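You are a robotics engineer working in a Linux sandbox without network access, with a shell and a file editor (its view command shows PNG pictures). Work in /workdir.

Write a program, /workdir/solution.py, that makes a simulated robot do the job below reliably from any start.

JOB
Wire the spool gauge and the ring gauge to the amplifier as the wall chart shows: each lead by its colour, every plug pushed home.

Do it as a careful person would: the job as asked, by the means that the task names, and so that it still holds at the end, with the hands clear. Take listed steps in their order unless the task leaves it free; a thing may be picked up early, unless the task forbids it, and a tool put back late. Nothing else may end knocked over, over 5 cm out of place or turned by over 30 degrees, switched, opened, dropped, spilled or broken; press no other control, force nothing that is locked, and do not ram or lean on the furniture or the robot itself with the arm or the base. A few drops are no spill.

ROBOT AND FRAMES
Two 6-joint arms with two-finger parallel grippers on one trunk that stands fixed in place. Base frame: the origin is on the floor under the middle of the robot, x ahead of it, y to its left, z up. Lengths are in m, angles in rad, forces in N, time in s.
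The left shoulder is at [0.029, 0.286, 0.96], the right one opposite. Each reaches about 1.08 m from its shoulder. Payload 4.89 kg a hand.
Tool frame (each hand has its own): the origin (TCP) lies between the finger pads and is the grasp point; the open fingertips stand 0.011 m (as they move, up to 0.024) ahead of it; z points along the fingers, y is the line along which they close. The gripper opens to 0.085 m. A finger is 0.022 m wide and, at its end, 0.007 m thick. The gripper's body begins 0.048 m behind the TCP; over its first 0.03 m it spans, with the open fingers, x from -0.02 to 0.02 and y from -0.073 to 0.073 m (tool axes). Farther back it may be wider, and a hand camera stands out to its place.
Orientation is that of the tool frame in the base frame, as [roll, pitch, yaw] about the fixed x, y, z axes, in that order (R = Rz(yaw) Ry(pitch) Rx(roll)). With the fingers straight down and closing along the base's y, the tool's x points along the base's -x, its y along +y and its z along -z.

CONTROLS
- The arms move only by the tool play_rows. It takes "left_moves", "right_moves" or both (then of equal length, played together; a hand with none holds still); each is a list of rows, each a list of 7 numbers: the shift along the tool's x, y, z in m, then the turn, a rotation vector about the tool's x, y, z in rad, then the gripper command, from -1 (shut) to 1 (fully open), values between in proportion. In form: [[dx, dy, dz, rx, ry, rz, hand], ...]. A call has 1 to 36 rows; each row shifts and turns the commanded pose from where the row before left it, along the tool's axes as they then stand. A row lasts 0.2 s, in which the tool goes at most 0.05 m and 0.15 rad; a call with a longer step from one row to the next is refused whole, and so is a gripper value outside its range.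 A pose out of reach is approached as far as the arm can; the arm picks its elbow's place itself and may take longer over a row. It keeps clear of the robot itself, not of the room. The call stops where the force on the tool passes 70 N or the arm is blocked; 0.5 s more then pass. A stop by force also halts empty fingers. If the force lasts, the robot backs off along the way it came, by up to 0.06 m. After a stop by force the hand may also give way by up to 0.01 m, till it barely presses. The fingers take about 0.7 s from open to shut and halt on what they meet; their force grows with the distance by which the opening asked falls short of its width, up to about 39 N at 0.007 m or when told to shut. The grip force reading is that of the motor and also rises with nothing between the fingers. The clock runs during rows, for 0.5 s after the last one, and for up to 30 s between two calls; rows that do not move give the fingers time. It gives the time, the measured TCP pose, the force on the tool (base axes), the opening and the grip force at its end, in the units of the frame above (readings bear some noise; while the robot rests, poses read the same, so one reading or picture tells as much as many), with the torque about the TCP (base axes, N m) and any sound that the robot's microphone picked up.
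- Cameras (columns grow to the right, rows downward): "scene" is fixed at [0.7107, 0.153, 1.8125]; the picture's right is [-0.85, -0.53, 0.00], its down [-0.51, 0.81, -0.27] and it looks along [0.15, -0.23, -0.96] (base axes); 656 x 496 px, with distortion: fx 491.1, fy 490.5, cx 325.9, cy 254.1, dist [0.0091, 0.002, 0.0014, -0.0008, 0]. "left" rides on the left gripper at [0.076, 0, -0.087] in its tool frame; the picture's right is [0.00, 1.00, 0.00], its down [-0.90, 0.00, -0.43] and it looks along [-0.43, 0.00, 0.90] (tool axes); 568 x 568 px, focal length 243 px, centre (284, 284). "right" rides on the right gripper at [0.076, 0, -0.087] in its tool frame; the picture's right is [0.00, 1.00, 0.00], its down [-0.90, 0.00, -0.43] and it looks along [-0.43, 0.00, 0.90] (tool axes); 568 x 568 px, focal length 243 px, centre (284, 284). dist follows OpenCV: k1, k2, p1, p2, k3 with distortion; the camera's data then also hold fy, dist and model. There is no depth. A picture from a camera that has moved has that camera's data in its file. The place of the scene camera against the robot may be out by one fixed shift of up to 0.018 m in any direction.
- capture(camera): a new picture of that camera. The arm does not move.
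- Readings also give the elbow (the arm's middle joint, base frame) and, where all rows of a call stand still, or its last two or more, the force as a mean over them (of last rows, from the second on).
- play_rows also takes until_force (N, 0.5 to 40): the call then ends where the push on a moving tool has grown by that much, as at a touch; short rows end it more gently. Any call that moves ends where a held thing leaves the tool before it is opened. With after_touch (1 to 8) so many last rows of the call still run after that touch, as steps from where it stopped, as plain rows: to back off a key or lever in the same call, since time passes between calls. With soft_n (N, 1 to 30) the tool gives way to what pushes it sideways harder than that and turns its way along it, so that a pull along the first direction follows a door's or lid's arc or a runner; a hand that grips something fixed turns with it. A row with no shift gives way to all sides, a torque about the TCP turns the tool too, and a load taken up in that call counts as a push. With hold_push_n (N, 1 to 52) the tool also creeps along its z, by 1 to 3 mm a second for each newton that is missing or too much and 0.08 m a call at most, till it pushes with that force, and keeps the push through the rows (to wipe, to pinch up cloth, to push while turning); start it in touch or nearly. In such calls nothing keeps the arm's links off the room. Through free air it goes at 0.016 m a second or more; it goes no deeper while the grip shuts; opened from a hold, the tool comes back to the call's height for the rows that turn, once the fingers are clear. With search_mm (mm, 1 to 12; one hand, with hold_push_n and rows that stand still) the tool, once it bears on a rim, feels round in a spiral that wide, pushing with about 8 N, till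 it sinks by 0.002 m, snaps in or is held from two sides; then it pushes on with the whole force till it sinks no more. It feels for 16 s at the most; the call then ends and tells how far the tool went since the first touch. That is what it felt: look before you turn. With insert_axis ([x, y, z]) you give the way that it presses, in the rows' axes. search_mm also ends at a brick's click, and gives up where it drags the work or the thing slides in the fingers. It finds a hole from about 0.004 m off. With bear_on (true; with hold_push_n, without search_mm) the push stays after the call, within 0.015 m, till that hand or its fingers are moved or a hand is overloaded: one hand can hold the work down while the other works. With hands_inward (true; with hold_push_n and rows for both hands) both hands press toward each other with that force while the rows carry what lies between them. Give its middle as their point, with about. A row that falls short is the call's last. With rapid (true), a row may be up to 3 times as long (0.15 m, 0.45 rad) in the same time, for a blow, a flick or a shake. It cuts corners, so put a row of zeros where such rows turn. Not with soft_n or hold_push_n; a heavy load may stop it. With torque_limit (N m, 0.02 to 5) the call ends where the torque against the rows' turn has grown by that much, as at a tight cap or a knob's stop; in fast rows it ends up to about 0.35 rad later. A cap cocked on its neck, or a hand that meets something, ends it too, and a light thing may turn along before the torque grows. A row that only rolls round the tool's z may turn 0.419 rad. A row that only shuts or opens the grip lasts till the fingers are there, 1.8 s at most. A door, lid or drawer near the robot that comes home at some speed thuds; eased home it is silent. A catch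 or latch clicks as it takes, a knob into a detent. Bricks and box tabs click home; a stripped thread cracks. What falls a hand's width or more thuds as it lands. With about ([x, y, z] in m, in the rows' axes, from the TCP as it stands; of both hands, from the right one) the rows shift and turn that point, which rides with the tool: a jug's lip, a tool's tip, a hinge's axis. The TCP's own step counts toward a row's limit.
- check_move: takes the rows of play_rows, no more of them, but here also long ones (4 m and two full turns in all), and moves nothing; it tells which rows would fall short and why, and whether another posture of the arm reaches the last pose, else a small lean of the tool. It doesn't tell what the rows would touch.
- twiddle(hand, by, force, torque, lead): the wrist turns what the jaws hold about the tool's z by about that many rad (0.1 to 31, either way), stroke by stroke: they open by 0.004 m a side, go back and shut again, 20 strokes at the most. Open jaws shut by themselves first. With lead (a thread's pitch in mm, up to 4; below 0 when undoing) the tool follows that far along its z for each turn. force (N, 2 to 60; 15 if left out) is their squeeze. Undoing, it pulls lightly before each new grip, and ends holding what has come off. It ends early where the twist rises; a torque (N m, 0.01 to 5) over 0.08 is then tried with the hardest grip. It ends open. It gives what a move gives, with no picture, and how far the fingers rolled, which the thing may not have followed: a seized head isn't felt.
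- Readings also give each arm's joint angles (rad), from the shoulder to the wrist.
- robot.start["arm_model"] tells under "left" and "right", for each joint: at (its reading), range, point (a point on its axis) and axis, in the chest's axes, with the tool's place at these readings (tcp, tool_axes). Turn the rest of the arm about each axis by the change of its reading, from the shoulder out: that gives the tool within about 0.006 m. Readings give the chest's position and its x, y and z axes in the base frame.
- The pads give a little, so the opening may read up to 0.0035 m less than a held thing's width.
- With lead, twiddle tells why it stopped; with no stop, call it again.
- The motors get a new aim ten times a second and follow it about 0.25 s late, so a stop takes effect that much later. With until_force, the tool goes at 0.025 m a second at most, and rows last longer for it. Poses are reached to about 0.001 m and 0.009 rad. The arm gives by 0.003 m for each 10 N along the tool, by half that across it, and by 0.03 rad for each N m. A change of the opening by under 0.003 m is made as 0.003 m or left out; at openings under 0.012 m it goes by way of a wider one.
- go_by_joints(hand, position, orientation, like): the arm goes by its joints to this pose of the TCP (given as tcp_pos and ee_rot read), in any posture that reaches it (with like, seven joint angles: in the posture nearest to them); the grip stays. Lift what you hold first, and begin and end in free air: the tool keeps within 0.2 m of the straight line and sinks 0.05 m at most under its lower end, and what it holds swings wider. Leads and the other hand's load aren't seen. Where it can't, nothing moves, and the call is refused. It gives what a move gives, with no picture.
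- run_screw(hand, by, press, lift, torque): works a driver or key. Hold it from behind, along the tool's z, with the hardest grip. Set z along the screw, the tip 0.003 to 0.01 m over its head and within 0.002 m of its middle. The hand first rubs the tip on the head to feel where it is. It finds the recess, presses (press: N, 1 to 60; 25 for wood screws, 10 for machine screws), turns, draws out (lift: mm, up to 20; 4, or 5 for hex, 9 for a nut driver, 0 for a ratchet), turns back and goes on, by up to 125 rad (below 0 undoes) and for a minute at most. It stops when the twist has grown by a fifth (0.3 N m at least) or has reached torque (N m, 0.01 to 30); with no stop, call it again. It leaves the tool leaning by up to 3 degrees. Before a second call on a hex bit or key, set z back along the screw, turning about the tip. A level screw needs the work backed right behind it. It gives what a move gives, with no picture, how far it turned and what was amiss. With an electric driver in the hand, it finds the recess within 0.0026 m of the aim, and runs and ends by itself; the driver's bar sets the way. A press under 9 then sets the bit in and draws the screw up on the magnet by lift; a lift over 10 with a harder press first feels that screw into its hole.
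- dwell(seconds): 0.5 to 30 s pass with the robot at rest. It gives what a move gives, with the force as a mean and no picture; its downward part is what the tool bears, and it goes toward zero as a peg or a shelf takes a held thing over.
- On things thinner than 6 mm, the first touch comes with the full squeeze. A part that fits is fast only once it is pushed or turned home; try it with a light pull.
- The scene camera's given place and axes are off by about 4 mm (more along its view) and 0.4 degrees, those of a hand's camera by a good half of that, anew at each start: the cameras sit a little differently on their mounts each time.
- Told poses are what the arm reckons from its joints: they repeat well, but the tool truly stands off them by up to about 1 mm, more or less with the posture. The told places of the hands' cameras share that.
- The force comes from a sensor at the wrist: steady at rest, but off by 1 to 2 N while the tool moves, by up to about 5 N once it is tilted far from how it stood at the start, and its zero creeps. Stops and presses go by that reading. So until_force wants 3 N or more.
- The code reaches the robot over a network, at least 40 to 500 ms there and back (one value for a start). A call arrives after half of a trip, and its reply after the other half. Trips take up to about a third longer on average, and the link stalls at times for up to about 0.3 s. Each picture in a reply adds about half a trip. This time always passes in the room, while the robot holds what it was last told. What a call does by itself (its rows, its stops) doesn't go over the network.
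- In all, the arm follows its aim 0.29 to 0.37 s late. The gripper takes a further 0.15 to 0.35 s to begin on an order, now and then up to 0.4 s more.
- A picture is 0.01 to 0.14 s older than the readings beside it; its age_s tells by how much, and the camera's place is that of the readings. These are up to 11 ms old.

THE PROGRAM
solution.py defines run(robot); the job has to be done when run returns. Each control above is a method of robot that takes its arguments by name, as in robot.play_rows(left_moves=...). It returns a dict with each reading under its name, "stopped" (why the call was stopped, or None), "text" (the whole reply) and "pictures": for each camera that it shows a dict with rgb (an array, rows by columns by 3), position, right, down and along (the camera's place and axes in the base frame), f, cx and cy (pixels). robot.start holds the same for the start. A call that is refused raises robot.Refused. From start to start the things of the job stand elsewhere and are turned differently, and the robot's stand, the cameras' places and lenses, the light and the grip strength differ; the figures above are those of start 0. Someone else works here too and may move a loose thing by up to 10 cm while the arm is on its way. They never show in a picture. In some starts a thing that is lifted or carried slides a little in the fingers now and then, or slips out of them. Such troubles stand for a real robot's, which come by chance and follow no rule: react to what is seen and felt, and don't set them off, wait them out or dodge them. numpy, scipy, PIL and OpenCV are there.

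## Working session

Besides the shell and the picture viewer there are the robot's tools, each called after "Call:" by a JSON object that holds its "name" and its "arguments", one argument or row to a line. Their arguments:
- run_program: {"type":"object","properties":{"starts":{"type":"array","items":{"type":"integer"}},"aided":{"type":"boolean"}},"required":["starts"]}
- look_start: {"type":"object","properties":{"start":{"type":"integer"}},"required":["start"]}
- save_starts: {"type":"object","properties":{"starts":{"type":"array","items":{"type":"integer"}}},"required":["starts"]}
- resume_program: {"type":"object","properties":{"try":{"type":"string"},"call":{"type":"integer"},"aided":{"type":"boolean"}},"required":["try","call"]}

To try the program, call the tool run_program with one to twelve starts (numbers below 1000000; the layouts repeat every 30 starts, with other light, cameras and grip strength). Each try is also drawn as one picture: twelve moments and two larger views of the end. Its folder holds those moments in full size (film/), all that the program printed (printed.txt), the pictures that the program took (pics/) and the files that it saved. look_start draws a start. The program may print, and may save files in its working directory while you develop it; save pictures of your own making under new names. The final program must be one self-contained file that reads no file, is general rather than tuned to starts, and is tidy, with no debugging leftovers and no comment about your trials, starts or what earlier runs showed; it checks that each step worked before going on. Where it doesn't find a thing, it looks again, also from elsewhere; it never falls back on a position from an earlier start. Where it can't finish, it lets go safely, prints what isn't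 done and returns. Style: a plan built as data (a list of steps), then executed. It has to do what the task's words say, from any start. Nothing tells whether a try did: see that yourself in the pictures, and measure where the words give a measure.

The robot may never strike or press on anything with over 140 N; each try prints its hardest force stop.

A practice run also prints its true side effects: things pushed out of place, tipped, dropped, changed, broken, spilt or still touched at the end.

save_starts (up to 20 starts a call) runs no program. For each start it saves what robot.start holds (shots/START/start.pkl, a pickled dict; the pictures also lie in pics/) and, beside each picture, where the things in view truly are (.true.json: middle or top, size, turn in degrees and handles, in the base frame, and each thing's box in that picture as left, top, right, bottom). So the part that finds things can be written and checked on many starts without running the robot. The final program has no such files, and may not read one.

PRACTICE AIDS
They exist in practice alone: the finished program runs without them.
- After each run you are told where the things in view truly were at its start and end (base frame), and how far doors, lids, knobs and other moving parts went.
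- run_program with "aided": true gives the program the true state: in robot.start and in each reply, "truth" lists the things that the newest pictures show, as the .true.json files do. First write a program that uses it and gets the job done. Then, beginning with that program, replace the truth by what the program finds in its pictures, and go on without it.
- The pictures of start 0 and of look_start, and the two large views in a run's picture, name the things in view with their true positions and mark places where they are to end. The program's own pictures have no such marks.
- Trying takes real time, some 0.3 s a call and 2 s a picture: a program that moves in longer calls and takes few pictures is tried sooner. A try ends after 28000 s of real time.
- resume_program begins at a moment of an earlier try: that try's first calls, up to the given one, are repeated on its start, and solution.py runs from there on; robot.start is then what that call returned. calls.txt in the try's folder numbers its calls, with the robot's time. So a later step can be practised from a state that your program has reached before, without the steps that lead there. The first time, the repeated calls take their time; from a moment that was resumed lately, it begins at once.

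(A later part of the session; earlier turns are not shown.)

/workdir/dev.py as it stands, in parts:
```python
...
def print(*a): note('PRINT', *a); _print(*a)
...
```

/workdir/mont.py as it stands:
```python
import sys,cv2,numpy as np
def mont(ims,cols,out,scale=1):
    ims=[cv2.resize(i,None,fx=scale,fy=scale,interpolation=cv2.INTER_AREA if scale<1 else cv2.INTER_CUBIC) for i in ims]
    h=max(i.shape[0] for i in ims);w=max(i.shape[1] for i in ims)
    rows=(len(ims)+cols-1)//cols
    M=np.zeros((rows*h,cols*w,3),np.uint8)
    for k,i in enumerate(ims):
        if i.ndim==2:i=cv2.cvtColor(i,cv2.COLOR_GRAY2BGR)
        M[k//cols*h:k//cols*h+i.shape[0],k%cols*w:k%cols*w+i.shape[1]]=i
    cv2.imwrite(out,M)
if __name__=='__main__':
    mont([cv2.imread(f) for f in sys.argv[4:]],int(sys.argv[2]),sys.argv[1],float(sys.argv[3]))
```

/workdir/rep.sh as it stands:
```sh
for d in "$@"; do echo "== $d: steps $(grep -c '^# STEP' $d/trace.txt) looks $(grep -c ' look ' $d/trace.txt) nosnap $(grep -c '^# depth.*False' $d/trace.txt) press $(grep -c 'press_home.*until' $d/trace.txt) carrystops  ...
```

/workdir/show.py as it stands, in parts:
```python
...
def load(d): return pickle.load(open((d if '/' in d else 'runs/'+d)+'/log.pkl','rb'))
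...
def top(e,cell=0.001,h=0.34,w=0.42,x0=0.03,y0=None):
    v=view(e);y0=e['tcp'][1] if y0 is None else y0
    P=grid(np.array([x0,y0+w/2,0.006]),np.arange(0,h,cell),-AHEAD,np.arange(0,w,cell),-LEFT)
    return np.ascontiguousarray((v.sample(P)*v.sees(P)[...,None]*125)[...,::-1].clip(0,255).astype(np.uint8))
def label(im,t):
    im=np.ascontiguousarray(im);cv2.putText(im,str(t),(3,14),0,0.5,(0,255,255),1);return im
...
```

Call:
{"name": "run_program", "arguments": {
  "starts": [64,65,73,84,86,79,83,67,71,80,89,76]
}}

```text
start 64: the program ran to its end; ended at 675 s after 332 calls; force stops 0; side effects: none; picture: runs/015_start64/film.png
truly, at the start (base frame, m): yellow lead middle [0.661, 0.186, 0.744]; yellow plug middle [0.742, 0.262, 0.746], turned 119.0 degrees; yellow plug middle [0.768, 0.221, 0.747], turned 120.0 degrees; red lead middle [0.682, 0.159, 0.744]; red plug middle [0.799, 0.144, 0.746], turned 68.0 degrees; red plug middle [0.769, 0.096, 0.746], turned 72.0 degrees; blue lead middle [0.63, -0.026, 0.743]; blue plug middle [0.733, 0.019, 0.746], turned 101.0 degrees; blue plug middle [0.742, -0.028, 0.746], turned 101.0 degrees; white lead middle [0.633, -0.147, 0.743]; white plug middle [0.736, -0.105, 0.746], turned 100.0 degrees; white plug middle [0.745, -0.152, 0.746], turned 100.0 degrees; green lead middle [0.685, -0.267, 0.743]; green plug middle [0.771, -0.196, 0.746], turned 117.0 degrees; green plug middle [0.793, -0.239, 0.746], turned 117.0 degrees; brass end stop middle [0.72, -0.325, 0.758], turned -90.0 degrees
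truly, at the end (base frame, m): yellow lead middle [0.741, 0.119, 0.759]; yellow plug middle [0.837, 0.225, 0.772], turned 90.0 degrees; yellow plug middle [0.837, 0.005, 0.772], turned 90.0 degrees; red lead middle [0.745, 0.149, 0.76]; red plug middle [0.837, 0.267, 0.772], turned 91.0 degrees; red plug middle [0.837, 0.047, 0.772], turned 89.0 degrees; blue lead middle [0.729, 0.137, 0.754]; blue plug middle [0.837, 0.183, 0.772], turned 90.0 degrees; blue plug middle [0.837, 0.089, 0.772], turned 90.0 degrees; white lead middle [0.735, -0.128, 0.759]; white plug middle [0.837, -0.037, 0.772], turned 90.0 degrees; white plug middle [0.837, -0.222, 0.772], turned 90.0 degrees; green lead middle [0.729, -0.127, 0.755]; green plug middle [0.837, -0.079, 0.772], turned 90.0 degrees; green plug middle [0.837, -0.178, 0.772], turned 90.0 degrees; vee block middle [0.68, -0.38, 0.758], turned -90.0 degrees
All ten plugs are home.

start 65: the program ran to its end; ended at 660 s after 349 calls; force stops 0; side effects: none; picture: runs/015_start65/film.png
truly, at the start (base frame, m): yellow lead middle [0.644, 0.171, 0.744]; yellow plug middle [0.749, 0.208, 0.746], turned 98.0 degrees; yellow plug middle [0.755, 0.16, 0.746], turned 98.0 degrees; red lead middle [0.655, 0.097, 0.744]; red plug middle [0.763, 0.091, 0.746], turned 73.0 degrees; red plug middle [0.756, 0.044, 0.746], turned 73.0 degrees; blue lead middle [0.645, -0.054, 0.744]; blue plug middle [0.75, -0.017, 0.746], turned 99.0 degrees; blue plug middle [0.757, -0.063, 0.746], turned 94.0 degrees; white lead middle [0.643, -0.116, 0.744]; white plug middle [0.755, -0.12, 0.746], turned 75.0 degrees; white plug middle [0.743, -0.167, 0.746], turned 76.0 degrees; green lead middle [0.687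, -0.307, 0.743]; green plug middle [0.789, -0.261, 0.746], turned 102.0 degrees; green plug middle [0.799, -0.308, 0.746], turned 102.0 degrees; brass end stop middle [0.72, -0.375, 0.758], turned -90.0 degrees
truly, at the end (base frame, m): yellow lead middle [0.763, 0.081, 0.772]; yellow plug middle [0.837, 0.175, 0.772], turned 90.0 degrees; yellow plug middle [0.837, -0.045, 0.772], turned 89.0 degrees; red lead middle [0.769, 0.086, 0.763]; red plug middle [0.837, 0.217, 0.772], turned 91.0 degrees; red plug middle [0.837, -0.003, 0.772], turned 90.0 degrees; blue lead middle [0.756, 0.033, 0.756]; blue plug middle [0.837, 0.133, 0.772], turned 91.0 degrees; blue plug middle [0.837, 0.039, 0.772], turned 91.0 degrees; white lead middle [0.76, -0.139, 0.761]; white plug middle [0.837, -0.087, 0.772], turned 89.0 degrees; white plug middle [0.836, -0.272, 0.773], turned 90.0 degrees; green lead middle [0.73, -0.175, 0.753]; green plug middle [0.837, -0.129, 0.772], turned 90.0 degrees; green plug middle [0.837, -0.228, 0.772], turned 90.0 degrees; vee block middle [0.68, -0.43, 0.758], turned -90.0 degrees
All ten plugs are home.

start 73: the program ran to its end; ended at 613 s after 354 calls; force stops 0; side effects: none; picture: runs/015_start73/film.png
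truly, at the start (base frame, m): yellow lead middle [0.7, 0.361, 0.743]; yellow plug middle [0.804, 0.321, 0.746], turned 57.0 degrees; yellow plug middle [0.777, 0.281, 0.746], turned 57.0 degrees; red lead middle [0.678, 0.11, 0.744]; red plug middle [0.759, 0.188, 0.746], turned 121.0 degrees; red plug middle [0.783, 0.146, 0.746], turned 123.0 degrees; blue lead middle [0.635, 0.093, 0.744]; blue plug middle [0.745, 0.064, 0.747], turned 62.0 degrees; blue plug middle [0.721, 0.022, 0.746], turned 65.0 degrees; white lead middle [0.657, -0.087, 0.743]; white plug middle [0.754, -0.032, 0.746], turned 107.0 degrees; white plug middle [0.768, -0.078, 0.746], turned 107.0 degrees; green lead middle [0.638, -0.184, 0.743]; green plug middle [0.742, -0.143, 0.746], turned 99.0 degrees; green plug middle [0.749, -0.191, 0.746], turned 99.0 degrees; vee block middle [0.68, -0.33, 0.758], turned -90.0 degrees
truly, at the end (base frame, m): yellow lead middle [0.741, 0.174, 0.76]; yellow plug middle [0.837, 0.275, 0.772], turned 90.0 degrees; yellow plug middle [0.837, 0.055, 0.772], turned 90.0 degrees; red lead middle [0.75, 0.209, 0.762]; red plug middle [0.837, 0.317, 0.772], turned 90.0 degrees; red plug middle [0.837, 0.097, 0.772], turned 89.0 degrees; blue lead middle [0.742, 0.164, 0.756]; blue plug middle [0.837, 0.233, 0.772], turned 91.0 degrees; blue plug middle [0.837, 0.139, 0.772], turned 90.0 degrees; white lead middle [0.735, -0.079, 0.759]; white plug middle [0.837, 0.013, 0.772], turned 90.0 degrees; white plug middle [0.837, -0.172, 0.772], turned 90.0 degrees; green lead middle [0.729, -0.077, 0.755]; green plug middle [0.837, -0.029, 0.772], turned 90.0 degrees; green plug middle [0.837, -0.128, 0.772], turned 90.0 degrees; vee block middle [0.68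, -0.33, 0.758], turned -90.0 degrees
All ten plugs are home.

start 84: the program ran to its end; ended at 650 s after 358 calls; force stops 0; side effects: none; picture: runs/015_start84/film.png
truly, at the start (base frame, m): yellow lead middle [0.662, 0.132, 0.744]; yellow plug middle [0.761, 0.188, 0.746], turned 107.0 degrees; yellow plug middle [0.773, 0.14, 0.746], turned 108.0 degrees; red lead middle [0.661, 0.047, 0.744]; red plug middle [0.771, 0.022, 0.746], turned 67.0 degrees; red plug middle [0.75, -0.02, 0.746], turned 63.0 degrees; blue lead middle [0.647, -0.059, 0.743]; blue plug middle [0.756, -0.083, 0.746], turned 65.0 degrees; blue plug middle [0.736, -0.127, 0.746], turned 65.0 degrees; white lead middle [0.679, -0.21, 0.743]; white plug middle [0.789, -0.192, 0.746], turned 88.0 degrees; white plug middle [0.787, -0.239, 0.746], turned 89.0 degrees; green lead middle [0.591, -0.281, 0.743]; green plug middle [0.695, -0.288, 0.746], turned 74.0 degrees; green plug middle [0.7, -0.313, 0.746], turned 80.0 degrees
truly, at the end (base frame, m): yellow lead middle [0.741, 0.019, 0.758]; yellow plug middle [0.837, 0.125, 0.772], turned 90.0 degrees; yellow plug middle [0.837, -0.095, 0.772], turned 90.0 degrees; red lead middle [0.745, 0.048, 0.759]; red plug middle [0.837, 0.167, 0.772], turned 91.0 degrees; red plug middle [0.837, -0.053, 0.772], turned 89.0 degrees; blue lead middle [0.729, 0.037, 0.754]; blue plug middle [0.837, 0.083, 0.772], turned 90.0 degrees; blue plug middle [0.837, -0.011, 0.772], turned 90.0 degrees; white lead middle [0.735, -0.229, 0.758]; white plug middle [0.837, -0.137, 0.772], turned 90.0 degrees; white plug middle [0.837, -0.322, 0.772], turned 90.0 degrees; green lead middle [0.73, -0.226, 0.755]; green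 plug middle [0.837, -0.179, 0.772], turned 90.0 degrees; green plug middle [0.837, -0.278, 0.772], turned 90.0 degrees; brass end stop middle [0.72, -0.425, 0.758], turned -90.0 degrees
green lead: the fingers have no room at the plug
All ten plugs are home.

start 86: the program ran to its end; ended at 659 s after 337 calls; force stops 0; side effects: none; picture: runs/015_start86/film.png
truly, at the start (base frame, m): yellow lead middle [0.684, 0.291, 0.743]; yellow plug middle [0.796, 0.292, 0.746], turned 78.0 degrees; yellow plug middle [0.786, 0.245, 0.746], turned 78.0 degrees; red lead middle [0.668, 0.191, 0.743]; red plug middle [0.777, 0.168, 0.746], turned 66.0 degrees; red plug middle [0.758, 0.125, 0.746], turned 66.0 degrees; blue lead middle [0.659, 0.057, 0.743]; blue plug middle [0.771, 0.064, 0.746], turned 81.0 degrees; blue plug middle [0.763, 0.017, 0.746], turned 81.0 degrees; white lead middle [0.591, -0.014, 0.743]; white plug middle [0.699, 0.014, 0.746], turned 92.0 degrees; white plug middle [0.701, -0.034, 0.746], turned 92.0 degrees; green lead middle [0.617, -0.21, 0.743]; green plug middle [0.728, -0.199, 0.746], turned 83.0 degrees; green plug middle [0.723, -0.247, 0.746], turned 83.0 degrees; brass end stop middle [0.72, -0.325, 0.758], turned -90.0 degrees
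truly, at the end (base frame, m): yellow lead middle [0.74, 0.115, 0.759]; yellow plug middle [0.837, 0.225, 0.772], turned 90.0 degrees; yellow plug middle [0.837, 0.005, 0.772], turned 90.0 degrees; red lead middle [0.74, 0.156, 0.758]; red plug middle [0.837, 0.267, 0.772], turned 91.0 degrees; red plug middle [0.837, 0.047, 0.772], turned 90.0 degrees; blue lead middle [0.729, 0.137, 0.754]; blue plug middle [0.837, 0.183, 0.772], turned 90.0 degrees; blue plug middle [0.837, 0.089, 0.772], turned 90.0 degrees; white lead middle [0.735, -0.129, 0.758]; white plug middle [0.837, -0.037, 0.772], turned 90.0 degrees; white plug middle [0.837, -0.222, 0.772], turned 90.0 degrees; green lead middle [0.729, -0.127, 0.755]; green plug middle [0.837, -0.079, 0.772], turned 90.0 degrees; green plug middle [0.837, -0.178, 0.772], turned 90.0 degrees; vee block middle [0.68, -0.38, 0.758], turned -90.0 degrees
All ten plugs are home.

start 79: the program ran to its end; ended at 664 s after 339 calls; force stops 0; side effects: none; picture: runs/015_start79/film.png
truly, at the start (base frame, m): yellow lead middle [0.567, 0.312, 0.743]; yellow plug middle [0.677, 0.333, 0.746], turned 88.0 degrees; yellow plug middle [0.675, 0.285, 0.746], turned 88.0 degrees; red lead middle [0.606, 0.166, 0.744]; red plug middle [0.7, 0.227, 0.746], turned 109.0 degrees; red plug middle [0.717, 0.18, 0.747], turned 111.0 degrees; blue lead middle [0.608, 0.129, 0.744]; blue plug middle [0.712, 0.087, 0.746], turned 53.0 degrees; blue plug middle [0.685, 0.047, 0.746], turned 58.0 degrees; white lead middle [0.642, 0.003, 0.743]; white plug middle [0.752, 0.041, 0.746], turned 81.0 degrees; white plug middle [0.743, -0.006, 0.746], turned 80.0 degrees; green lead middle [0.597, -0.137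, 0.743]; green plug middle [0.705, -0.112, 0.746], turned 91.0 degrees; green plug middle [0.706, -0.16, 0.746], turned 91.0 degrees; round dial gauge middle [0.825, -0.31, 0.799], turned -90.0 degrees
truly, at the end (base frame, m): yellow lead middle [0.69, 0.165, 0.758]; yellow plug middle [0.787, 0.275, 0.772], turned 90.0 degrees; yellow plug middle [0.787, 0.055, 0.772], turned 90.0 degrees; red lead middle [0.691, 0.206, 0.756]; red plug middle [0.787, 0.317, 0.772], turned 90.0 degrees; red plug middle [0.786, 0.097, 0.772], turned 90.0 degrees; blue lead middle [0.679, 0.182, 0.754]; blue plug middle [0.787, 0.233, 0.772], turned 91.0 degrees; blue plug middle [0.787, 0.139, 0.772], turned 90.0 degrees; white lead middle [0.688, -0.092, 0.759]; white plug middle [0.787, 0.013, 0.772], turned 90.0 degrees; white plug middle [0.787, -0.172, 0.772], turned 90.0 degrees; green lead middle [0.679, -0.078, 0.755]; green plug middle [0.787, -0.029, 0.772], turned 90.0 degrees; green plug middle [0.787, -0.128, 0.772], turned 90.0 degrees; vee block middle [0.63, -0.33, 0.758], turned -90.0 degrees
All ten plugs are home.

start 83: the program ran to its end; ended at 605 s after 338 calls; force stops 0; side effects: none; picture: runs/015_start83/film.png
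truly, at the start (base frame, m): yellow lead middle [0.576, 0.169, 0.742]; yellow plug middle [0.683, 0.136, 0.746], turned 60.0 degrees; yellow plug middle [0.659, 0.094, 0.746], turned 60.0 degrees; red lead middle [0.656, 0.015, 0.745]; red plug middle [0.748, 0.075, 0.746], turned 108.0 degrees; red plug middle [0.768, 0.033, 0.746], turned 109.0 degrees; blue lead middle [0.649, -0.028, 0.743]; blue plug middle [0.764, -0.045, 0.746], turned 73.0 degrees; blue plug middle [0.74, -0.086, 0.746], turned 71.0 degrees; white lead middle [0.677, -0.231, 0.744]; white plug middle [0.776, -0.179, 0.746], turned 106.0 degrees; white plug middle [0.789, -0.225, 0.746], turned 106.0 degrees; green lead middle [0.69, -0.285, 0.744]; green plug middle [0.799, -0.32, 0.746], turned 60.0 degrees; green plug middle [0.771, -0.359, 0.746], turned 60.0 degrees; brass end stop middle [0.72, -0.425, 0.758], turned -90.0 degrees
truly, at the end (base frame, m): yellow lead middle [0.74, 0.016, 0.76]; yellow plug middle [0.837, 0.125, 0.772], turned 90.0 degrees; yellow plug middle [0.837, -0.095, 0.772], turned 90.0 degrees; red lead middle [0.74, 0.056, 0.759]; red plug middle [0.837, 0.167, 0.772], turned 91.0 degrees; red plug middle [0.837, -0.052, 0.772], turned 89.0 degrees; blue lead middle [0.729, 0.037, 0.754]; blue plug middle [0.837, 0.083, 0.772], turned 90.0 degrees; blue plug middle [0.837, -0.011, 0.772], turned 90.0 degrees; white lead middle [0.741, -0.218, 0.764]; white plug middle [0.837, -0.137, 0.772], turned 90.0 degrees; white plug middle [0.837, -0.322, 0.772], turned 90.0 degrees; green lead middle [0.746, -0.256, 0.759]; green plug middle [0.837, -0.179, 0.772], turned 91.0 degrees; green plug middle [0.837, -0.278, 0.772], turned 90.0 degrees; brass end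 stop middle [0.72, -0.425, 0.758], turned -90.0 degrees
All ten plugs are home.

start 67: the program ran to its end; ended at 992 s after 513 calls; force stops 0; side effects: none; picture: runs/015_start67/film.png
truly, at the start (base frame, m): yellow lead middle [0.641, 0.336, 0.743]; yellow plug middle [0.731, 0.401, 0.746], turned 113.0 degrees; yellow plug middle [0.75, 0.357, 0.746], turned 113.0 degrees; red lead middle [0.56, 0.233, 0.743]; red plug middle [0.672, 0.224, 0.746], turned 73.0 degrees; red plug middle [0.657, 0.178, 0.746], turned 73.0 degrees; blue lead middle [0.648, 0.135, 0.743]; blue plug middle [0.749, 0.191, 0.746], turned 97.0 degrees; blue plug middle [0.754, 0.143, 0.746], turned 97.0 degrees; white lead middle [0.617, 0.031, 0.743]; white plug middle [0.72, 0.073, 0.746], turned 100.0 degrees; white plug middle [0.728, 0.026, 0.746], turned 100.0 degrees; green lead middle [0.575, -0.089, 0.743]; green plug middle [0.685, -0.072, 0.746], turned 86.0 degrees; green plug middle [0.682, -0.12, 0.746], turned 86.0 degrees; brass end stop middle [0.67, -0.225, 0.758], turned -90.0 degrees
truly, at the end (base frame, m): yellow lead middle [0.688, 0.189, 0.769]; yellow plug middle [0.746, 0.304, 0.753], turned 105.0 degrees; yellow plug middle [0.787, 0.105, 0.772], turned 89.0 degrees; red lead middle [0.689, 0.259, 0.765]; red plug middle [0.787, 0.367, 0.772], turned 90.0 degrees; red plug middle [0.786, 0.148, 0.772], turned 87.0 degrees; blue lead middle [0.682, 0.218, 0.755]; blue plug middle [0.787, 0.283, 0.772], turned 90.0 degrees; blue plug middle [0.787, 0.189, 0.772], turned 90.0 degrees; white lead middle [0.685, -0.029, 0.759]; white plug middle [0.787, 0.063, 0.772], turned 90.0 degrees; white plug middle [0.787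, -0.122, 0.772], turned 90.0 degrees; green lead middle [0.679, -0.027, 0.755]; green plug middle [0.787, 0.021, 0.772], turned 90.0 degrees; green plug middle [0.787, -0.078, 0.772], turned 90.0 degrees; test shaft middle [0.615, -0.405, 0.765], turned 180.0 degrees
yellow lead: the fingers have no room at the plug
yellow lead: the plug is not where it was
yellow lead: the plug is not where it was
yellow lead: the plug is not where it was
yellow lead: the plug is not where it was
yellow lead: the plug is not where it was
yellow lead: the plug is not where it was
yellow lead: the plug is not where it was
yellow lead: the plug is not where it was
yellow lead: the plug is not where it was
yellow lead: the plug is not where it was
yellow lead: the plug is not where it was
yellow lead: the plug is not where it was
yellow lead: the plug is not where it was
yellow lead: the plug is not where it was
yellow lead: the plug is not where it was
yellow lead: the plug is not where it was
yellow lead: the plug is not where it was
yellow lead: the plug is not where it was
yellow lead: the plug is not where it was
yellow lead: the plug is not where it was
yellow lead: the plug is not where it was
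yellow lead: the plug is not where it was
Not done: no plug is home in socket B.

start 71: the program ran to its end; ended at 570 s after 334 calls; force stops 0; side effects: none; picture: runs/015_start71/film.png
truly, at the start (base frame, m): yellow lead middle [0.637, 0.3, 0.743]; yellow plug middle [0.747, 0.321, 0.746], turned 88.0 degrees; yellow plug middle [0.746, 0.273, 0.746], turned 88.0 degrees; red lead middle [0.597, 0.098, 0.743]; red plug middle [0.703, 0.133, 0.746], turned 96.0 degrees; red plug middle [0.708, 0.085, 0.746], turned 96.0 degrees; blue lead middle [0.638, 0.009, 0.743]; blue plug middle [0.745, 0.023, 0.746], turned 94.0 degrees; blue plug middle [0.748, -0.024, 0.746], turned 94.0 degrees; white lead middle [0.577, -0.059, 0.743]; white plug middle [0.685, -0.028, 0.746], turned 94.0 degrees; white plug middle [0.688, -0.076, 0.746], turned 94.0 degrees; green lead middle [0.602, -0.173, 0.743]; green plug middle [0.711, -0.198, 0.746], turned 64.0 degrees; green plug middle [0.69, -0.242, 0.746], turned 64.0 degrees; brass end stop middle [0.67, -0.325, 0.758], turned -90.0 degrees
truly, at the end (base frame, m): yellow lead middle [0.69, 0.115, 0.759]; yellow plug middle [0.787, 0.225, 0.772], turned 90.0 degrees; yellow plug middle [0.787, 0.005, 0.772], turned 90.0 degrees; red lead middle [0.69, 0.156, 0.758]; red plug middle [0.787, 0.267, 0.772], turned 90.0 degrees; red plug middle [0.787, 0.047, 0.772], turned 90.0 degrees; blue lead middle [0.681, 0.151, 0.754]; blue plug middle [0.787, 0.183, 0.772], turned 90.0 degrees; blue plug middle [0.787, 0.089, 0.772], turned 90.0 degrees; white lead middle [0.685, -0.129, 0.759]; white plug middle [0.787, -0.037, 0.772], turned 90.0 degrees; white plug middle [0.787,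 -0.222, 0.772], turned 90.0 degrees; green lead middle [0.679, -0.127, 0.755]; green plug middle [0.787, -0.079, 0.772], turned 90.0 degrees; green plug middle [0.787, -0.178, 0.772], turned 90.0 degrees; vee block middle [0.63, -0.38, 0.758], turned -90.0 degrees
All ten plugs are home.

start 80: the program ran to its end; ended at 669 s after 342 calls; force stops 0; side effects: none; picture: runs/015_start80/film.png
truly, at the start (base frame, m): yellow lead middle [0.561, 0.353, 0.743]; yellow plug middle [0.669, 0.38, 0.746], turned 91.0 degrees; yellow plug middle [0.67, 0.332, 0.746], turned 91.0 degrees; red lead middle [0.634, 0.251, 0.743]; red plug middle [0.744, 0.259, 0.746], turned 85.0 degrees; red plug middle [0.74, 0.211, 0.746], turned 84.0 degrees; blue lead middle [0.607, 0.152, 0.743]; blue plug middle [0.714, 0.116, 0.746], turned 56.0 degrees; blue plug middle [0.687, 0.076, 0.746], turned 56.0 degrees; white lead middle [0.578, 0.0, 0.743]; white plug middle [0.689, 0.008, 0.746], turned 81.0 degrees; white plug middle [0.682, -0.04, 0.746], turned 81.0 degrees; green lead middle [0.565, -0.121, 0.743]; green plug middle [0.667, -0.075, 0.746], turned 102.0 degrees; green plug middle [0.676, -0.122, 0.746], turned 102.0 degrees; brass end stop middle [0.67, -0.225, 0.758], turned -90.0 degrees
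truly, at the end (base frame, m): yellow lead middle [0.69, 0.215, 0.759]; yellow plug middle [0.787, 0.325, 0.772], turned 90.0 degrees; yellow plug middle [0.787, 0.105, 0.772], turned 90.0 degrees; red lead middle [0.69, 0.257, 0.758]; red plug middle [0.787, 0.367, 0.772], turned 90.0 degrees; red plug middle [0.787, 0.147, 0.772], turned 90.0 degrees; blue lead middle [0.679, 0.234, 0.754]; blue plug middle [0.787, 0.283, 0.772], turned 90.0 degrees; blue plug middle [0.787, 0.189, 0.772], turned 90.0 degrees; white lead middle [0.685, -0.028, 0.758]; white plug middle [0.787, 0.063, 0.772], turned 90.0 degrees; white plug middle [0.787, -0.122, 0.772], turned 90.0 degrees; green lead middle [0.679, -0.027, 0.755]; green plug middle [0.787, 0.021, 0.772], turned 90.0 degrees; green plug middle [0.787, -0.078, 0.772], turned 90.0 degrees; test shaft middle [0.615, -0.405, 0.765], turned 180.0 degrees
All ten plugs are home.

start 89: the program ran to its end; ended at 636 s after 334 calls; force stops 0; side effects: none; picture: runs/015_start89/film.png
truly, at the start (base frame, m): yellow lead middle [0.579, 0.217, 0.743]; yellow plug middle [0.687, 0.248, 0.746], turned 94.0 degrees; yellow plug middle [0.69, 0.2, 0.746], turned 94.0 degrees; red lead middle [0.58, 0.095, 0.743]; red plug middle [0.681, 0.142, 0.746], turned 102.0 degrees; red plug middle [0.691, 0.095, 0.746], turned 102.0 degrees; blue lead middle [0.606, -0.011, 0.743]; blue plug middle [0.72, 0.013, 0.746], turned 92.0 degrees; blue plug middle [0.711, -0.031, 0.746], turned 94.0 degrees; white lead middle [0.629, -0.098, 0.743]; white plug middle [0.737, -0.082, 0.746], turned 86.0 degrees; white plug middle [0.739, -0.126, 0.746], turned 82.0 degrees; green lead middle [0.616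, -0.218, 0.743]; green plug middle [0.72, -0.176, 0.746], turned 100.0 degrees; green plug middle [0.728, -0.223, 0.746], turned 100.0 degrees; brass end stop middle [0.67, -0.325, 0.758], turned -90.0 degrees
truly, at the end (base frame, m): yellow lead middle [0.69, 0.115, 0.759]; yellow plug middle [0.787, 0.225, 0.772], turned 90.0 degrees; yellow plug middle [0.787, 0.005, 0.772], turned 89.0 degrees; red lead middle [0.69, 0.157, 0.759]; red plug middle [0.787, 0.267, 0.772], turned 91.0 degrees; red plug middle [0.787, 0.047, 0.772], turned 89.0 degrees; blue lead middle [0.68, 0.132, 0.754]; blue plug middle [0.787, 0.183, 0.772], turned 90.0 degrees; blue plug middle [0.787, 0.089, 0.772], turned 90.0 degrees; white lead middle [0.685, -0.129, 0.759]; white plug middle [0.787, -0.037, 0.772], turned 90.0 degrees; white plug middle [0.787, -0.222, 0.772], turned 90.0 degrees; green lead middle [0.679, -0.127, 0.755]; green plug middle [0.787, -0.079, 0.772], turned 90.0 degrees; green plug middle [0.787, -0.178, 0.772], turned 90.0 degrees; vee block middle [0.63, -0.38, 0.758], turned -90.0 degrees
All ten plugs are home.

start 76: the program ran to its end; ended at 663 s after 337 calls; force stops 0; side effects: none; picture: runs/015_start76/film.png
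truly, at the start (base frame, m): yellow lead middle [0.616, 0.209, 0.743]; yellow plug middle [0.727, 0.226, 0.746], turned 86.0 degrees; yellow plug middle [0.724, 0.178, 0.746], turned 86.0 degrees; red lead middle [0.692, 0.107, 0.743]; red plug middle [0.798, 0.073, 0.746], turned 60.0 degrees; red plug middle [0.775, 0.032, 0.746], turned 60.0 degrees; blue lead middle [0.654, -0.069, 0.743]; blue plug middle [0.757, -0.021, 0.746], turned 103.0 degrees; blue plug middle [0.764, -0.067, 0.746], turned 102.0 degrees; white lead middle [0.65, -0.129, 0.745]; white plug middle [0.759, -0.152, 0.746], turned 69.0 degrees; white plug middle [0.742, -0.19, 0.746], turned 67.0 degrees; green lead middle [0.632, -0.241, 0.743]; green plug middle [0.744, -0.242, 0.746], turned 77.0 degrees; green plug middle [0.733, -0.289, 0.746], turned 77.0 degrees; brass end stop middle [0.72, -0.375, 0.758], turned -90.0 degrees
truly, at the end (base frame, m): yellow lead middle [0.74, 0.065, 0.759]; yellow plug middle [0.837, 0.175, 0.772], turned 90.0 degrees; yellow plug middle [0.837, -0.045, 0.772], turned 90.0 degrees; red lead middle [0.74, 0.106, 0.759]; red plug middle [0.837, 0.217, 0.772], turned 90.0 degrees; red plug middle [0.837, -0.003, 0.772], turned 89.0 degrees; blue lead middle [0.729, 0.087, 0.754]; blue plug middle [0.837, 0.133, 0.772], turned 90.0 degrees; blue plug middle [0.837, 0.039, 0.772], turned 90.0 degrees; white lead middle [0.735, -0.179, 0.759]; white plug middle [0.837, -0.087, 0.772], turned 90.0 degrees; white plug middle [0.837, -0.272, 0.772], turned 90.0 degrees; green lead middle [0.729, -0.177, 0.755]; green plug middle [0.837, -0.129, 0.772], turned 90.0 degrees; green plug middle [0.837, -0.228, 0.772], turned 90.0 degrees; vee block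 middle [0.68, -0.43, 0.758], turned -90.0 degrees
All ten plugs are home.
```

```bash
cd /workdir && sh rep.sh runs/015_* | uniq -c | cut -c5-; awk '/STEP yellow \[B 3\]/{f=1} f' runs/015_start67/trace.txt | sed -E 's/stopped in row.*got/STOP/' | cut -c1-100 | head -62
```

```text
  1 == runs/015_start64: steps 16 looks 75 nosnap 0 press 0 carrystops 0 gap 0.0002 0.0013  rise/pitch 1.5 4.0 minscore d,0.83
  1 == runs/015_start65: steps 17 looks 76 nosnap 0 press 0 carrystops 0 gap 0.0006 0.0013  rise/pitch 1.7 5.7 minscore d,0.84
  1 # DRAW (-58,36) -0.6981 0.0300
  1 == runs/015_start67: steps 39 looks 137 nosnap 0 press 1 carrystops 1 gap -0.0000 0.0017  rise/pitch 0.4 0.6 minscore d,0.72
  1 # PRINT yellow lead: the fingers have no room at the plug
  1 # DRAW (-122,185) 1.0472 0.0830
 22 # PRINT yellow lead: the plug is not where it was
  1 # PRINT Not done: no plug is home in socket B.
  1 == runs/015_start71: steps 16 looks 76 nosnap 0 press 0 carrystops 0 gap 0.0002 0.0011  rise/pitch 1.0 1.2 minscore d,0.83
  1 == runs/015_start73: steps 16 looks 78 nosnap 0 press 1 carrystops 0 gap 0.0002 0.0017  rise/pitch 3.0 5.9 minscore d,0.80
  1 == runs/015_start76: steps 16 looks 76 nosnap 0 press 0 carrystops 0 gap 0.0004 0.0011  rise/pitch 0.8 1.1 minscore d,0.80
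  1 == runs/015_start79: steps 16 looks 76 nosnap 0 press 0 carrystops 0 gap -0.0000 0.0010  rise/pitch 1.1 4.2 minscore d,0.80
  1 == runs/015_start80: steps 16 looks 76 nosnap 0 press 0 carrystops 0 gap 0.0004 0.0011  rise/pitch 1.4 2.5 minscore d,0.81
  1 == runs/015_start83: steps 16 looks 76 nosnap 0 press 0 carrystops 0 gap -0.0000 0.0011  rise/pitch 0.9 5.0 minscore d,0.79
  1 == runs/015_start84: steps 18 looks 78 nosnap 0 press 0 carrystops 0 gap 0.0002 0.0010  rise/pitch 1.3 3.2 minscore d,0.83
  1 # PRINT green lead: the fingers have no room at the plug
  1 # DRAW (-206,-178) -0.3491 0.0470
  1 == runs/015_start86: steps 16 looks 78 nosnap 0 press 0 carrystops 0 gap 0.0004 0.0010  rise/pitch 1.2 1.0 minscore d,0.84
  1 == runs/015_start89: steps 16 looks 76 nosnap 0 press 0 carrystops 0 gap 0.0004 0.0011  rise/pitch 0.8 1.0 minscore d,0.85
# STEP yellow [B 3] [P(-68,410,20d,0.88) P(-69,356,9d,0.89)]
276 l t564 pick [-77.1 354.   84.8] F[ 1.4 -0.2  1.1] o24.5   
277 look 58 pick
# P(-69,356,9d,0.87) 0.0000
278 l t566 pick [-77.2 353.9  70. ] F[ 1.7 -0.1  0.8] o24.5 until_=5  
279 l t568 lower [-77.  353.9  41.6] F[ 1.4 -0.5  1.3] o24.5 until_=5  
280 l t571 lower [-76.9 353.8  26.8] F[ 1.4 -0.1  1.1] o24.5 until_=4  
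281 l t573 pick [-77.4 354.9  26.8] F[1.4 0.2 1.2] o12.4   
282 l t576 carry [-77.6 354.   85.2] F[ 1.  -0.8  0.6] o12.4 until_=6  
283 l t591 carry [-51.8  -0.   83.2] F[ 1.1 -0.3  0.4] o12.4 until_=6  
284 l t594 insert [-46.2   0.   51.8] F[ 1.4 -0.3  0.5] o12.4 until_=20  
285 look 59 insert
# ERR [0.3176 0.3046]
286 l t596 insert [-36.    0.   52.3] F[1.1 0.  0.6] o12.4   
287 l t600 push [-22.2   0.1  52.5] F[0.4 0.  2.6] o12.4 until_=28 STOP heard: snap
288 l t602 push [-22.2   0.1  52.6] F[ 0.7 -0.2  3.2] o12.4 until_=28 STOP 
# depth 0.0096 True
289 l t604 insert [-22.4   0.2  52.3] F[-3.1 -0.7  3.6] o12.4   
290 l t606 insert [-22.4   0.2  52.3] F[ 1.1 -0.6  0.7] o24.0   
291 l t607 gap_at [-26.6   0.3  92.4] F[ 1.5 -0.2  0.9] o24.0   
292 look 60 gap_at
# GAP 3 0.0006
293 l t611 overview [-89.6 409.9 189.5] F[ 0.4 -0.7  0.8] o85.2   
294 look 61 overview
295 l t614 overview [-89.4 245.8 189.4] F[ 1.1 -0.1  1.1] o85.2   
296 look 62 overview
# STEP yellow [B] [P(-96,247,60d,0.81)]
297 l t618 pick [-99.8 238.5  84.2] F[ 1.1 -0.1  1.2] o24.5   
298 look 63 pick
# P(-96,248,63d,0.81) 0.0672
299 l t620 pick [-99.7 238.7  70. ] F[ 1.  -0.1  1.4] o24.5 until_=5  
300 l t622 lower [-100.3  240.    45.8] F[ 1.  -0.6  1.1] o24.5 until_=5  
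301 l t624 lower [-99.7 239.9  32.4] F[3.8 0.6 3.7] o24.8 until_=4  
302 l t626 pick [-99.5 238.5  35.5] F[ 2.1 -1.9 10.7] o2.7   
303 l t629 pick [-99.2 238.5  36.2] F[ 1.1 -0.5  0.7] o24.0   
# PRINT yellow lead: the fingers have no room at the plug
304 l t630 let_go [-99.2 238.5  36.3] F[ 1.1 -0.4  0.7] o24.0   
305 l t631 let_go [-100.4  239.5   84.6] F[ 0.8 -0.6  0.7] o24.0   
306 l t635 overview [-89.9 246.4 189.3] F[ 0.7 -0.2  0.5] o85.2   
307 look 64 overview
# STEP yellow [B] [P(-90,264,71d,0.77)]
# DRAW (-122,185) 1.0472 0.0830
308 l t638 draw_out [-127.   177.    85.1] F[1.3 0.3 1. ] o24.0   
309 l t641 lower [-126.6  177.3   41.5] F[ 1.  -0.1  1.2] o24.0 until_=5  
310 l t644 lower [-126.6  177.2   27.2] F[ 1.3 -0.1  1.2] o24.0 until_=4  
311 l t645 draw_out [-126.6  177.2   27.1] F[ 1.1 -0.1  1.4] o2.4   
312 l t648 draw_out [-152.6  132.6   47.1] F[1.4 0.2 0.7] o2.4 until_=6  
313 l t653 carry [-151.   131.9  120. ] F[ 5.  -1.2 -1.6] o2.4 until_=6 STOP 
314 l t654 carry [-150.4  132.1  128.6] F[10.7 -1.8 -5.6] o2.4 until_=8  
315 l t657 carry [-148.8  183.9  130.8] F[ 1.1 -0.9  0.8] o2.4 until_=6  
316 l t663 draw_out [-211.3  185.    35.9] F[ 2.2 -0.4  1.5] o2.4 until_=5  
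317 l t664 let_go [-211.2  185.    36.1] F[ 1.6 -0.1  0.9] o23.6   
318 l t666 let_go [-211.1  184.8   85.3] F[ 1.9 -0.8  1. ] o23.6   
319 l t668 overview [-90. 185. 190.] F[ 0.3 -0.2  0.6] o85.2   
320 look 65 overview
# STEP yellow [B] [P(-50,201,72d,0.72)]
321 l t672 pick [-52.8 192.8  85.2] F[ 0.8 -0.6  1.5] o23.6   
322 look 66 pick
# PRINT yellow lead: the plug is not where it was
323 l t674 let_go [-52.8 192.7  85.2] F[ 1.  -0.5  1.8] o23.6   
324 l t677 overview [-90.1 201.1 189.9] F[ 0.6 -0.6  1. ] o85.2   
325 look 67 overview
```

```bash
cd /workdir && python - <<'E'
from show import *
L=load('015_start67')
ims=[label(top(L[k],cell=0.0007,h=0.27,w=0.27,y0=0.2),k) for k in (62,63,64,65,66,67)]
mont(ims,3,'tmp/a.png',1)
E
```

```text
(no output)
```

View /workdir/tmp/a.png

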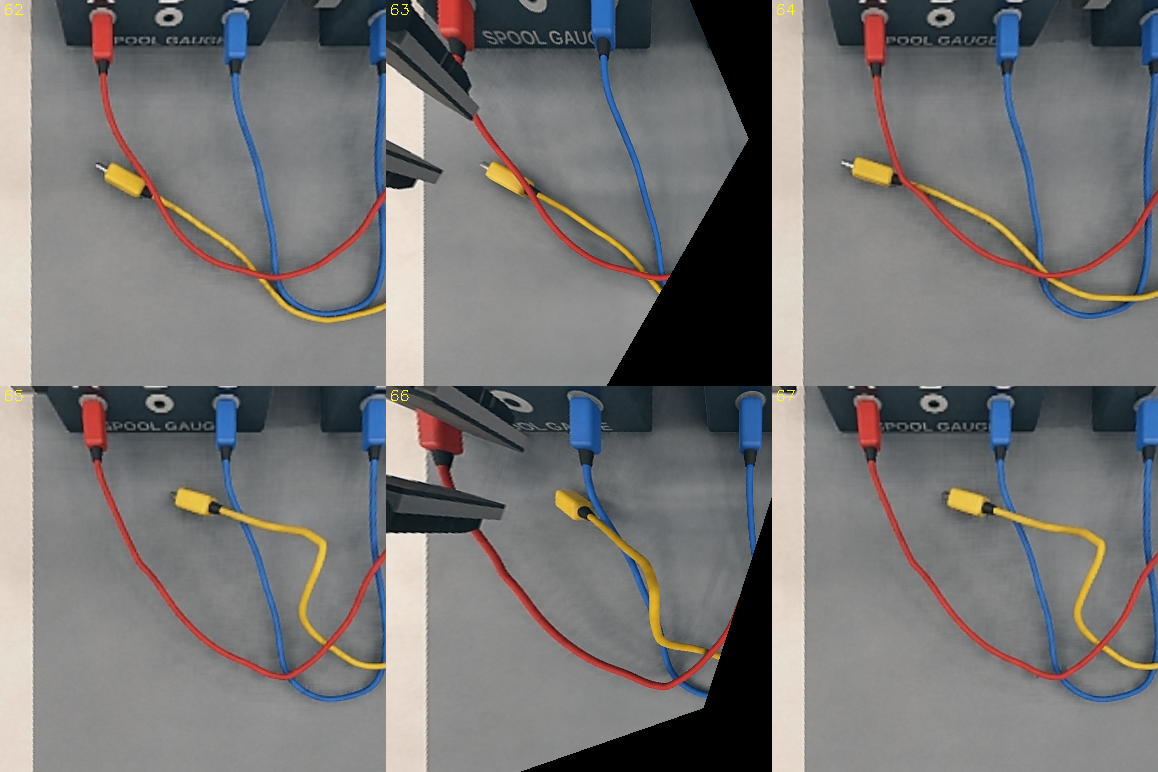

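```bash
cd /workdir && grep -E "^# (STEP|DRAW)|look .* overview" runs/015_start65/trace.txt | cut -c1-80 | tr '\n' '|' | sed 's/# //g; s/ overview//g'; echo; python - <<'E'
from show import *
L=load('015_start65')
idx=[k for k,e in enumerate(L) if e['tag']=='overview']
mont([label(top(L[k],h=0.3,w=0.36),k) for k in idx[:15]],5,'tmp/a.png',0.85)
E
```

```text
32 look 13|STEP yellow [(-70,410) (-70,355)] [P(-101,253,8d,0.90) P(-95,205,7d,0.90)]|46 look 15|STEP yellow [(-70,355)] [P(-82,197,-26d,0.89)]|60 look 17|STEP red [A (-60,220)] [P(-81,177,-54d,0.93) P(-105,116,-57d,0.92)]|79 look 21|STEP red [(-60,220)] [P(-107,118,-52d,0.92)]|95 look 23|STEP blue [C 1] [P(-100,29,10d,0.86) P(-93,-18,4d,0.87)]|118 look 27|STEP blue [1] [P(-77,-31,-32d,0.85)]|138 look 31|STEP white [(-60,25) (-60,-30)] [P(-28,10,-41d,0.92) P(-111,-106,-62d,0.86)]|DRAW (-58,36) -0.6981 0.0300|150 look 32|STEP white [(-60,25) (-60,-30)] [P(-63,4,-27d,0.91) P(-124,-70,-58d,0.85)]|164 look 34|STEP white [(-60,-30)] [P(-125,-68,-58d,0.88)]|178 look 36|STEP green [5 D] [P(-61,-217,12d,0.87) P(-52,-263,10d,0.84)]|197 look 40|STEP green [D] [P(-48,-259,-30d,0.85)]|216 look 44|STEP white [4 (-60,-133)] [P(-35,19,-17d,0.90) P(-58,-31,-18d,0.91)]|230 look 46|STEP white [4] [P(-24,25,-19d,0.88)]|249 look 50|STEP white [E] [P(-64,-105,-38d,0.89)]|270 look 54|STEP red [2] [P(-55,217,-1d,0.89)]|289 look 58|STEP yellow [B 3] [P(-85,394,54d,0.90) P(-60,350,57d,0.89)]|308 look 62|STEP yellow [B] [P(-101,312,82d,0.89)]|
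```

View /workdir/tmp/a.png

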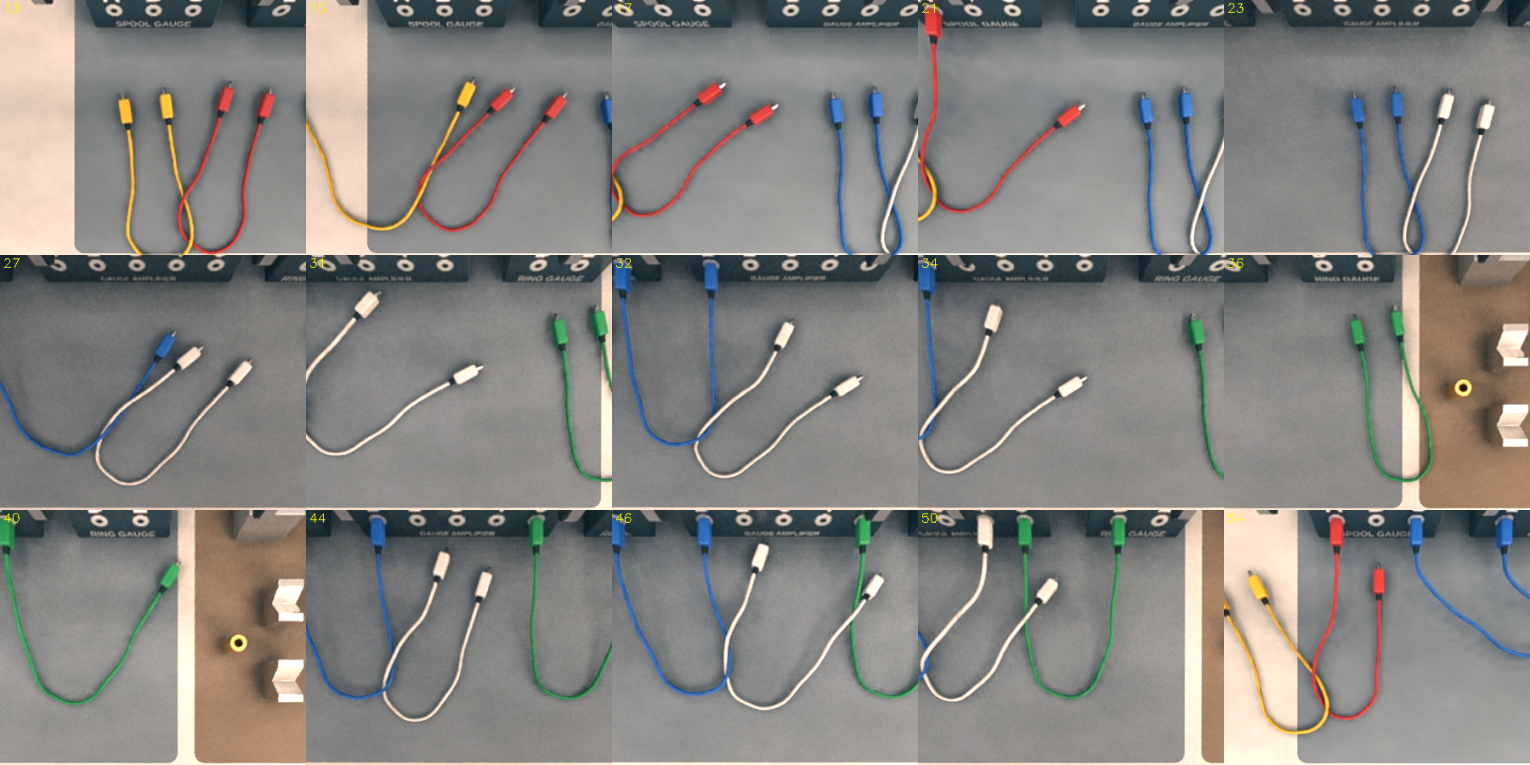

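```bash
cd /workdir && cat > t_diff.py <<'E'
import re,glob,sys,numpy as np
P=re.compile(r'P\((-?\d+),(-?\d+),(-?\d+)d,([\d.]+)\)')
rows=[]
for d in sorted(sum([glob.glob('runs/%s_*'%a) for a in sys.argv[1:]],[])):
    L=open(d+'/trace.txt').read().split('\n')
    for i,l in enumerate(L):
        if l.startswith('# STEP'): far=[tuple(map(float,m)) for m in P.findall(l)]; st=l[7:].split(' [P')[0]
        if l.startswith('# P('):
            n=tuple(map(float,P.findall(l)[0])); f=min(far,key=lambda p:np.hypot(p[0]-n[0],p[1]-n[1]))
            err=''
            for m in L[i+1:i+16]:
                if m.startswith('# STEP'): break
                if m.startswith('# ERR'): err=m[6:]; break
            rows.append((np.hypot(f[0]-n[0],f[1]-n[1]),n[2]-f[2],d[5:],st,f,n,l.split()[-1],err))
a=np.array([r[:2] for r in rows]); print(len(a),np.percentile(a[:,0],[50,90,97]),np.percentile(abs(a[:,1]),[50,90,97]))
for r in rows:
    if r[0]>4 or abs(r[1])>6 or r[5][3]<0.72: print('%.1f %.0f'%r[:2],*r[2:])
E
python t_diff.py 012 015
```

```text
290 [1.20710678 2.23606798 2.82842712] [1. 1. 2.]
4.1 0 012_start36 red [(-60,220)] (-147.0, 77.0, -67.0, 0.92) (-146.0, 73.0, -67.0, 0.84) 0.0000 
4.5 2 012_start42 white [E] (-64.0, -122.0, -43.0, 0.87) (-62.0, -126.0, -41.0, 0.72) 0.0000 [-1.9131 -7.9388]
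4.5 -6 012_start45 yellow [B 3] (-83.0, 266.0, 49.0, 0.92) (-81.0, 270.0, 43.0, 0.82) 0.1813 [0.5753 -1.0742]
4.5 4 015_start65 white [E] (-64.0, -105.0, -38.0, 0.89) (-62.0, -109.0, -34.0, 0.73) 0.0992 [-1.6824 -5.6911]
4.1 -1 015_start65 yellow [B] (-101.0, 312.0, 82.0, 0.89) (-100.0, 316.0, 81.0, 0.86) 0.0304 [-0.2357 -0.1023]
```

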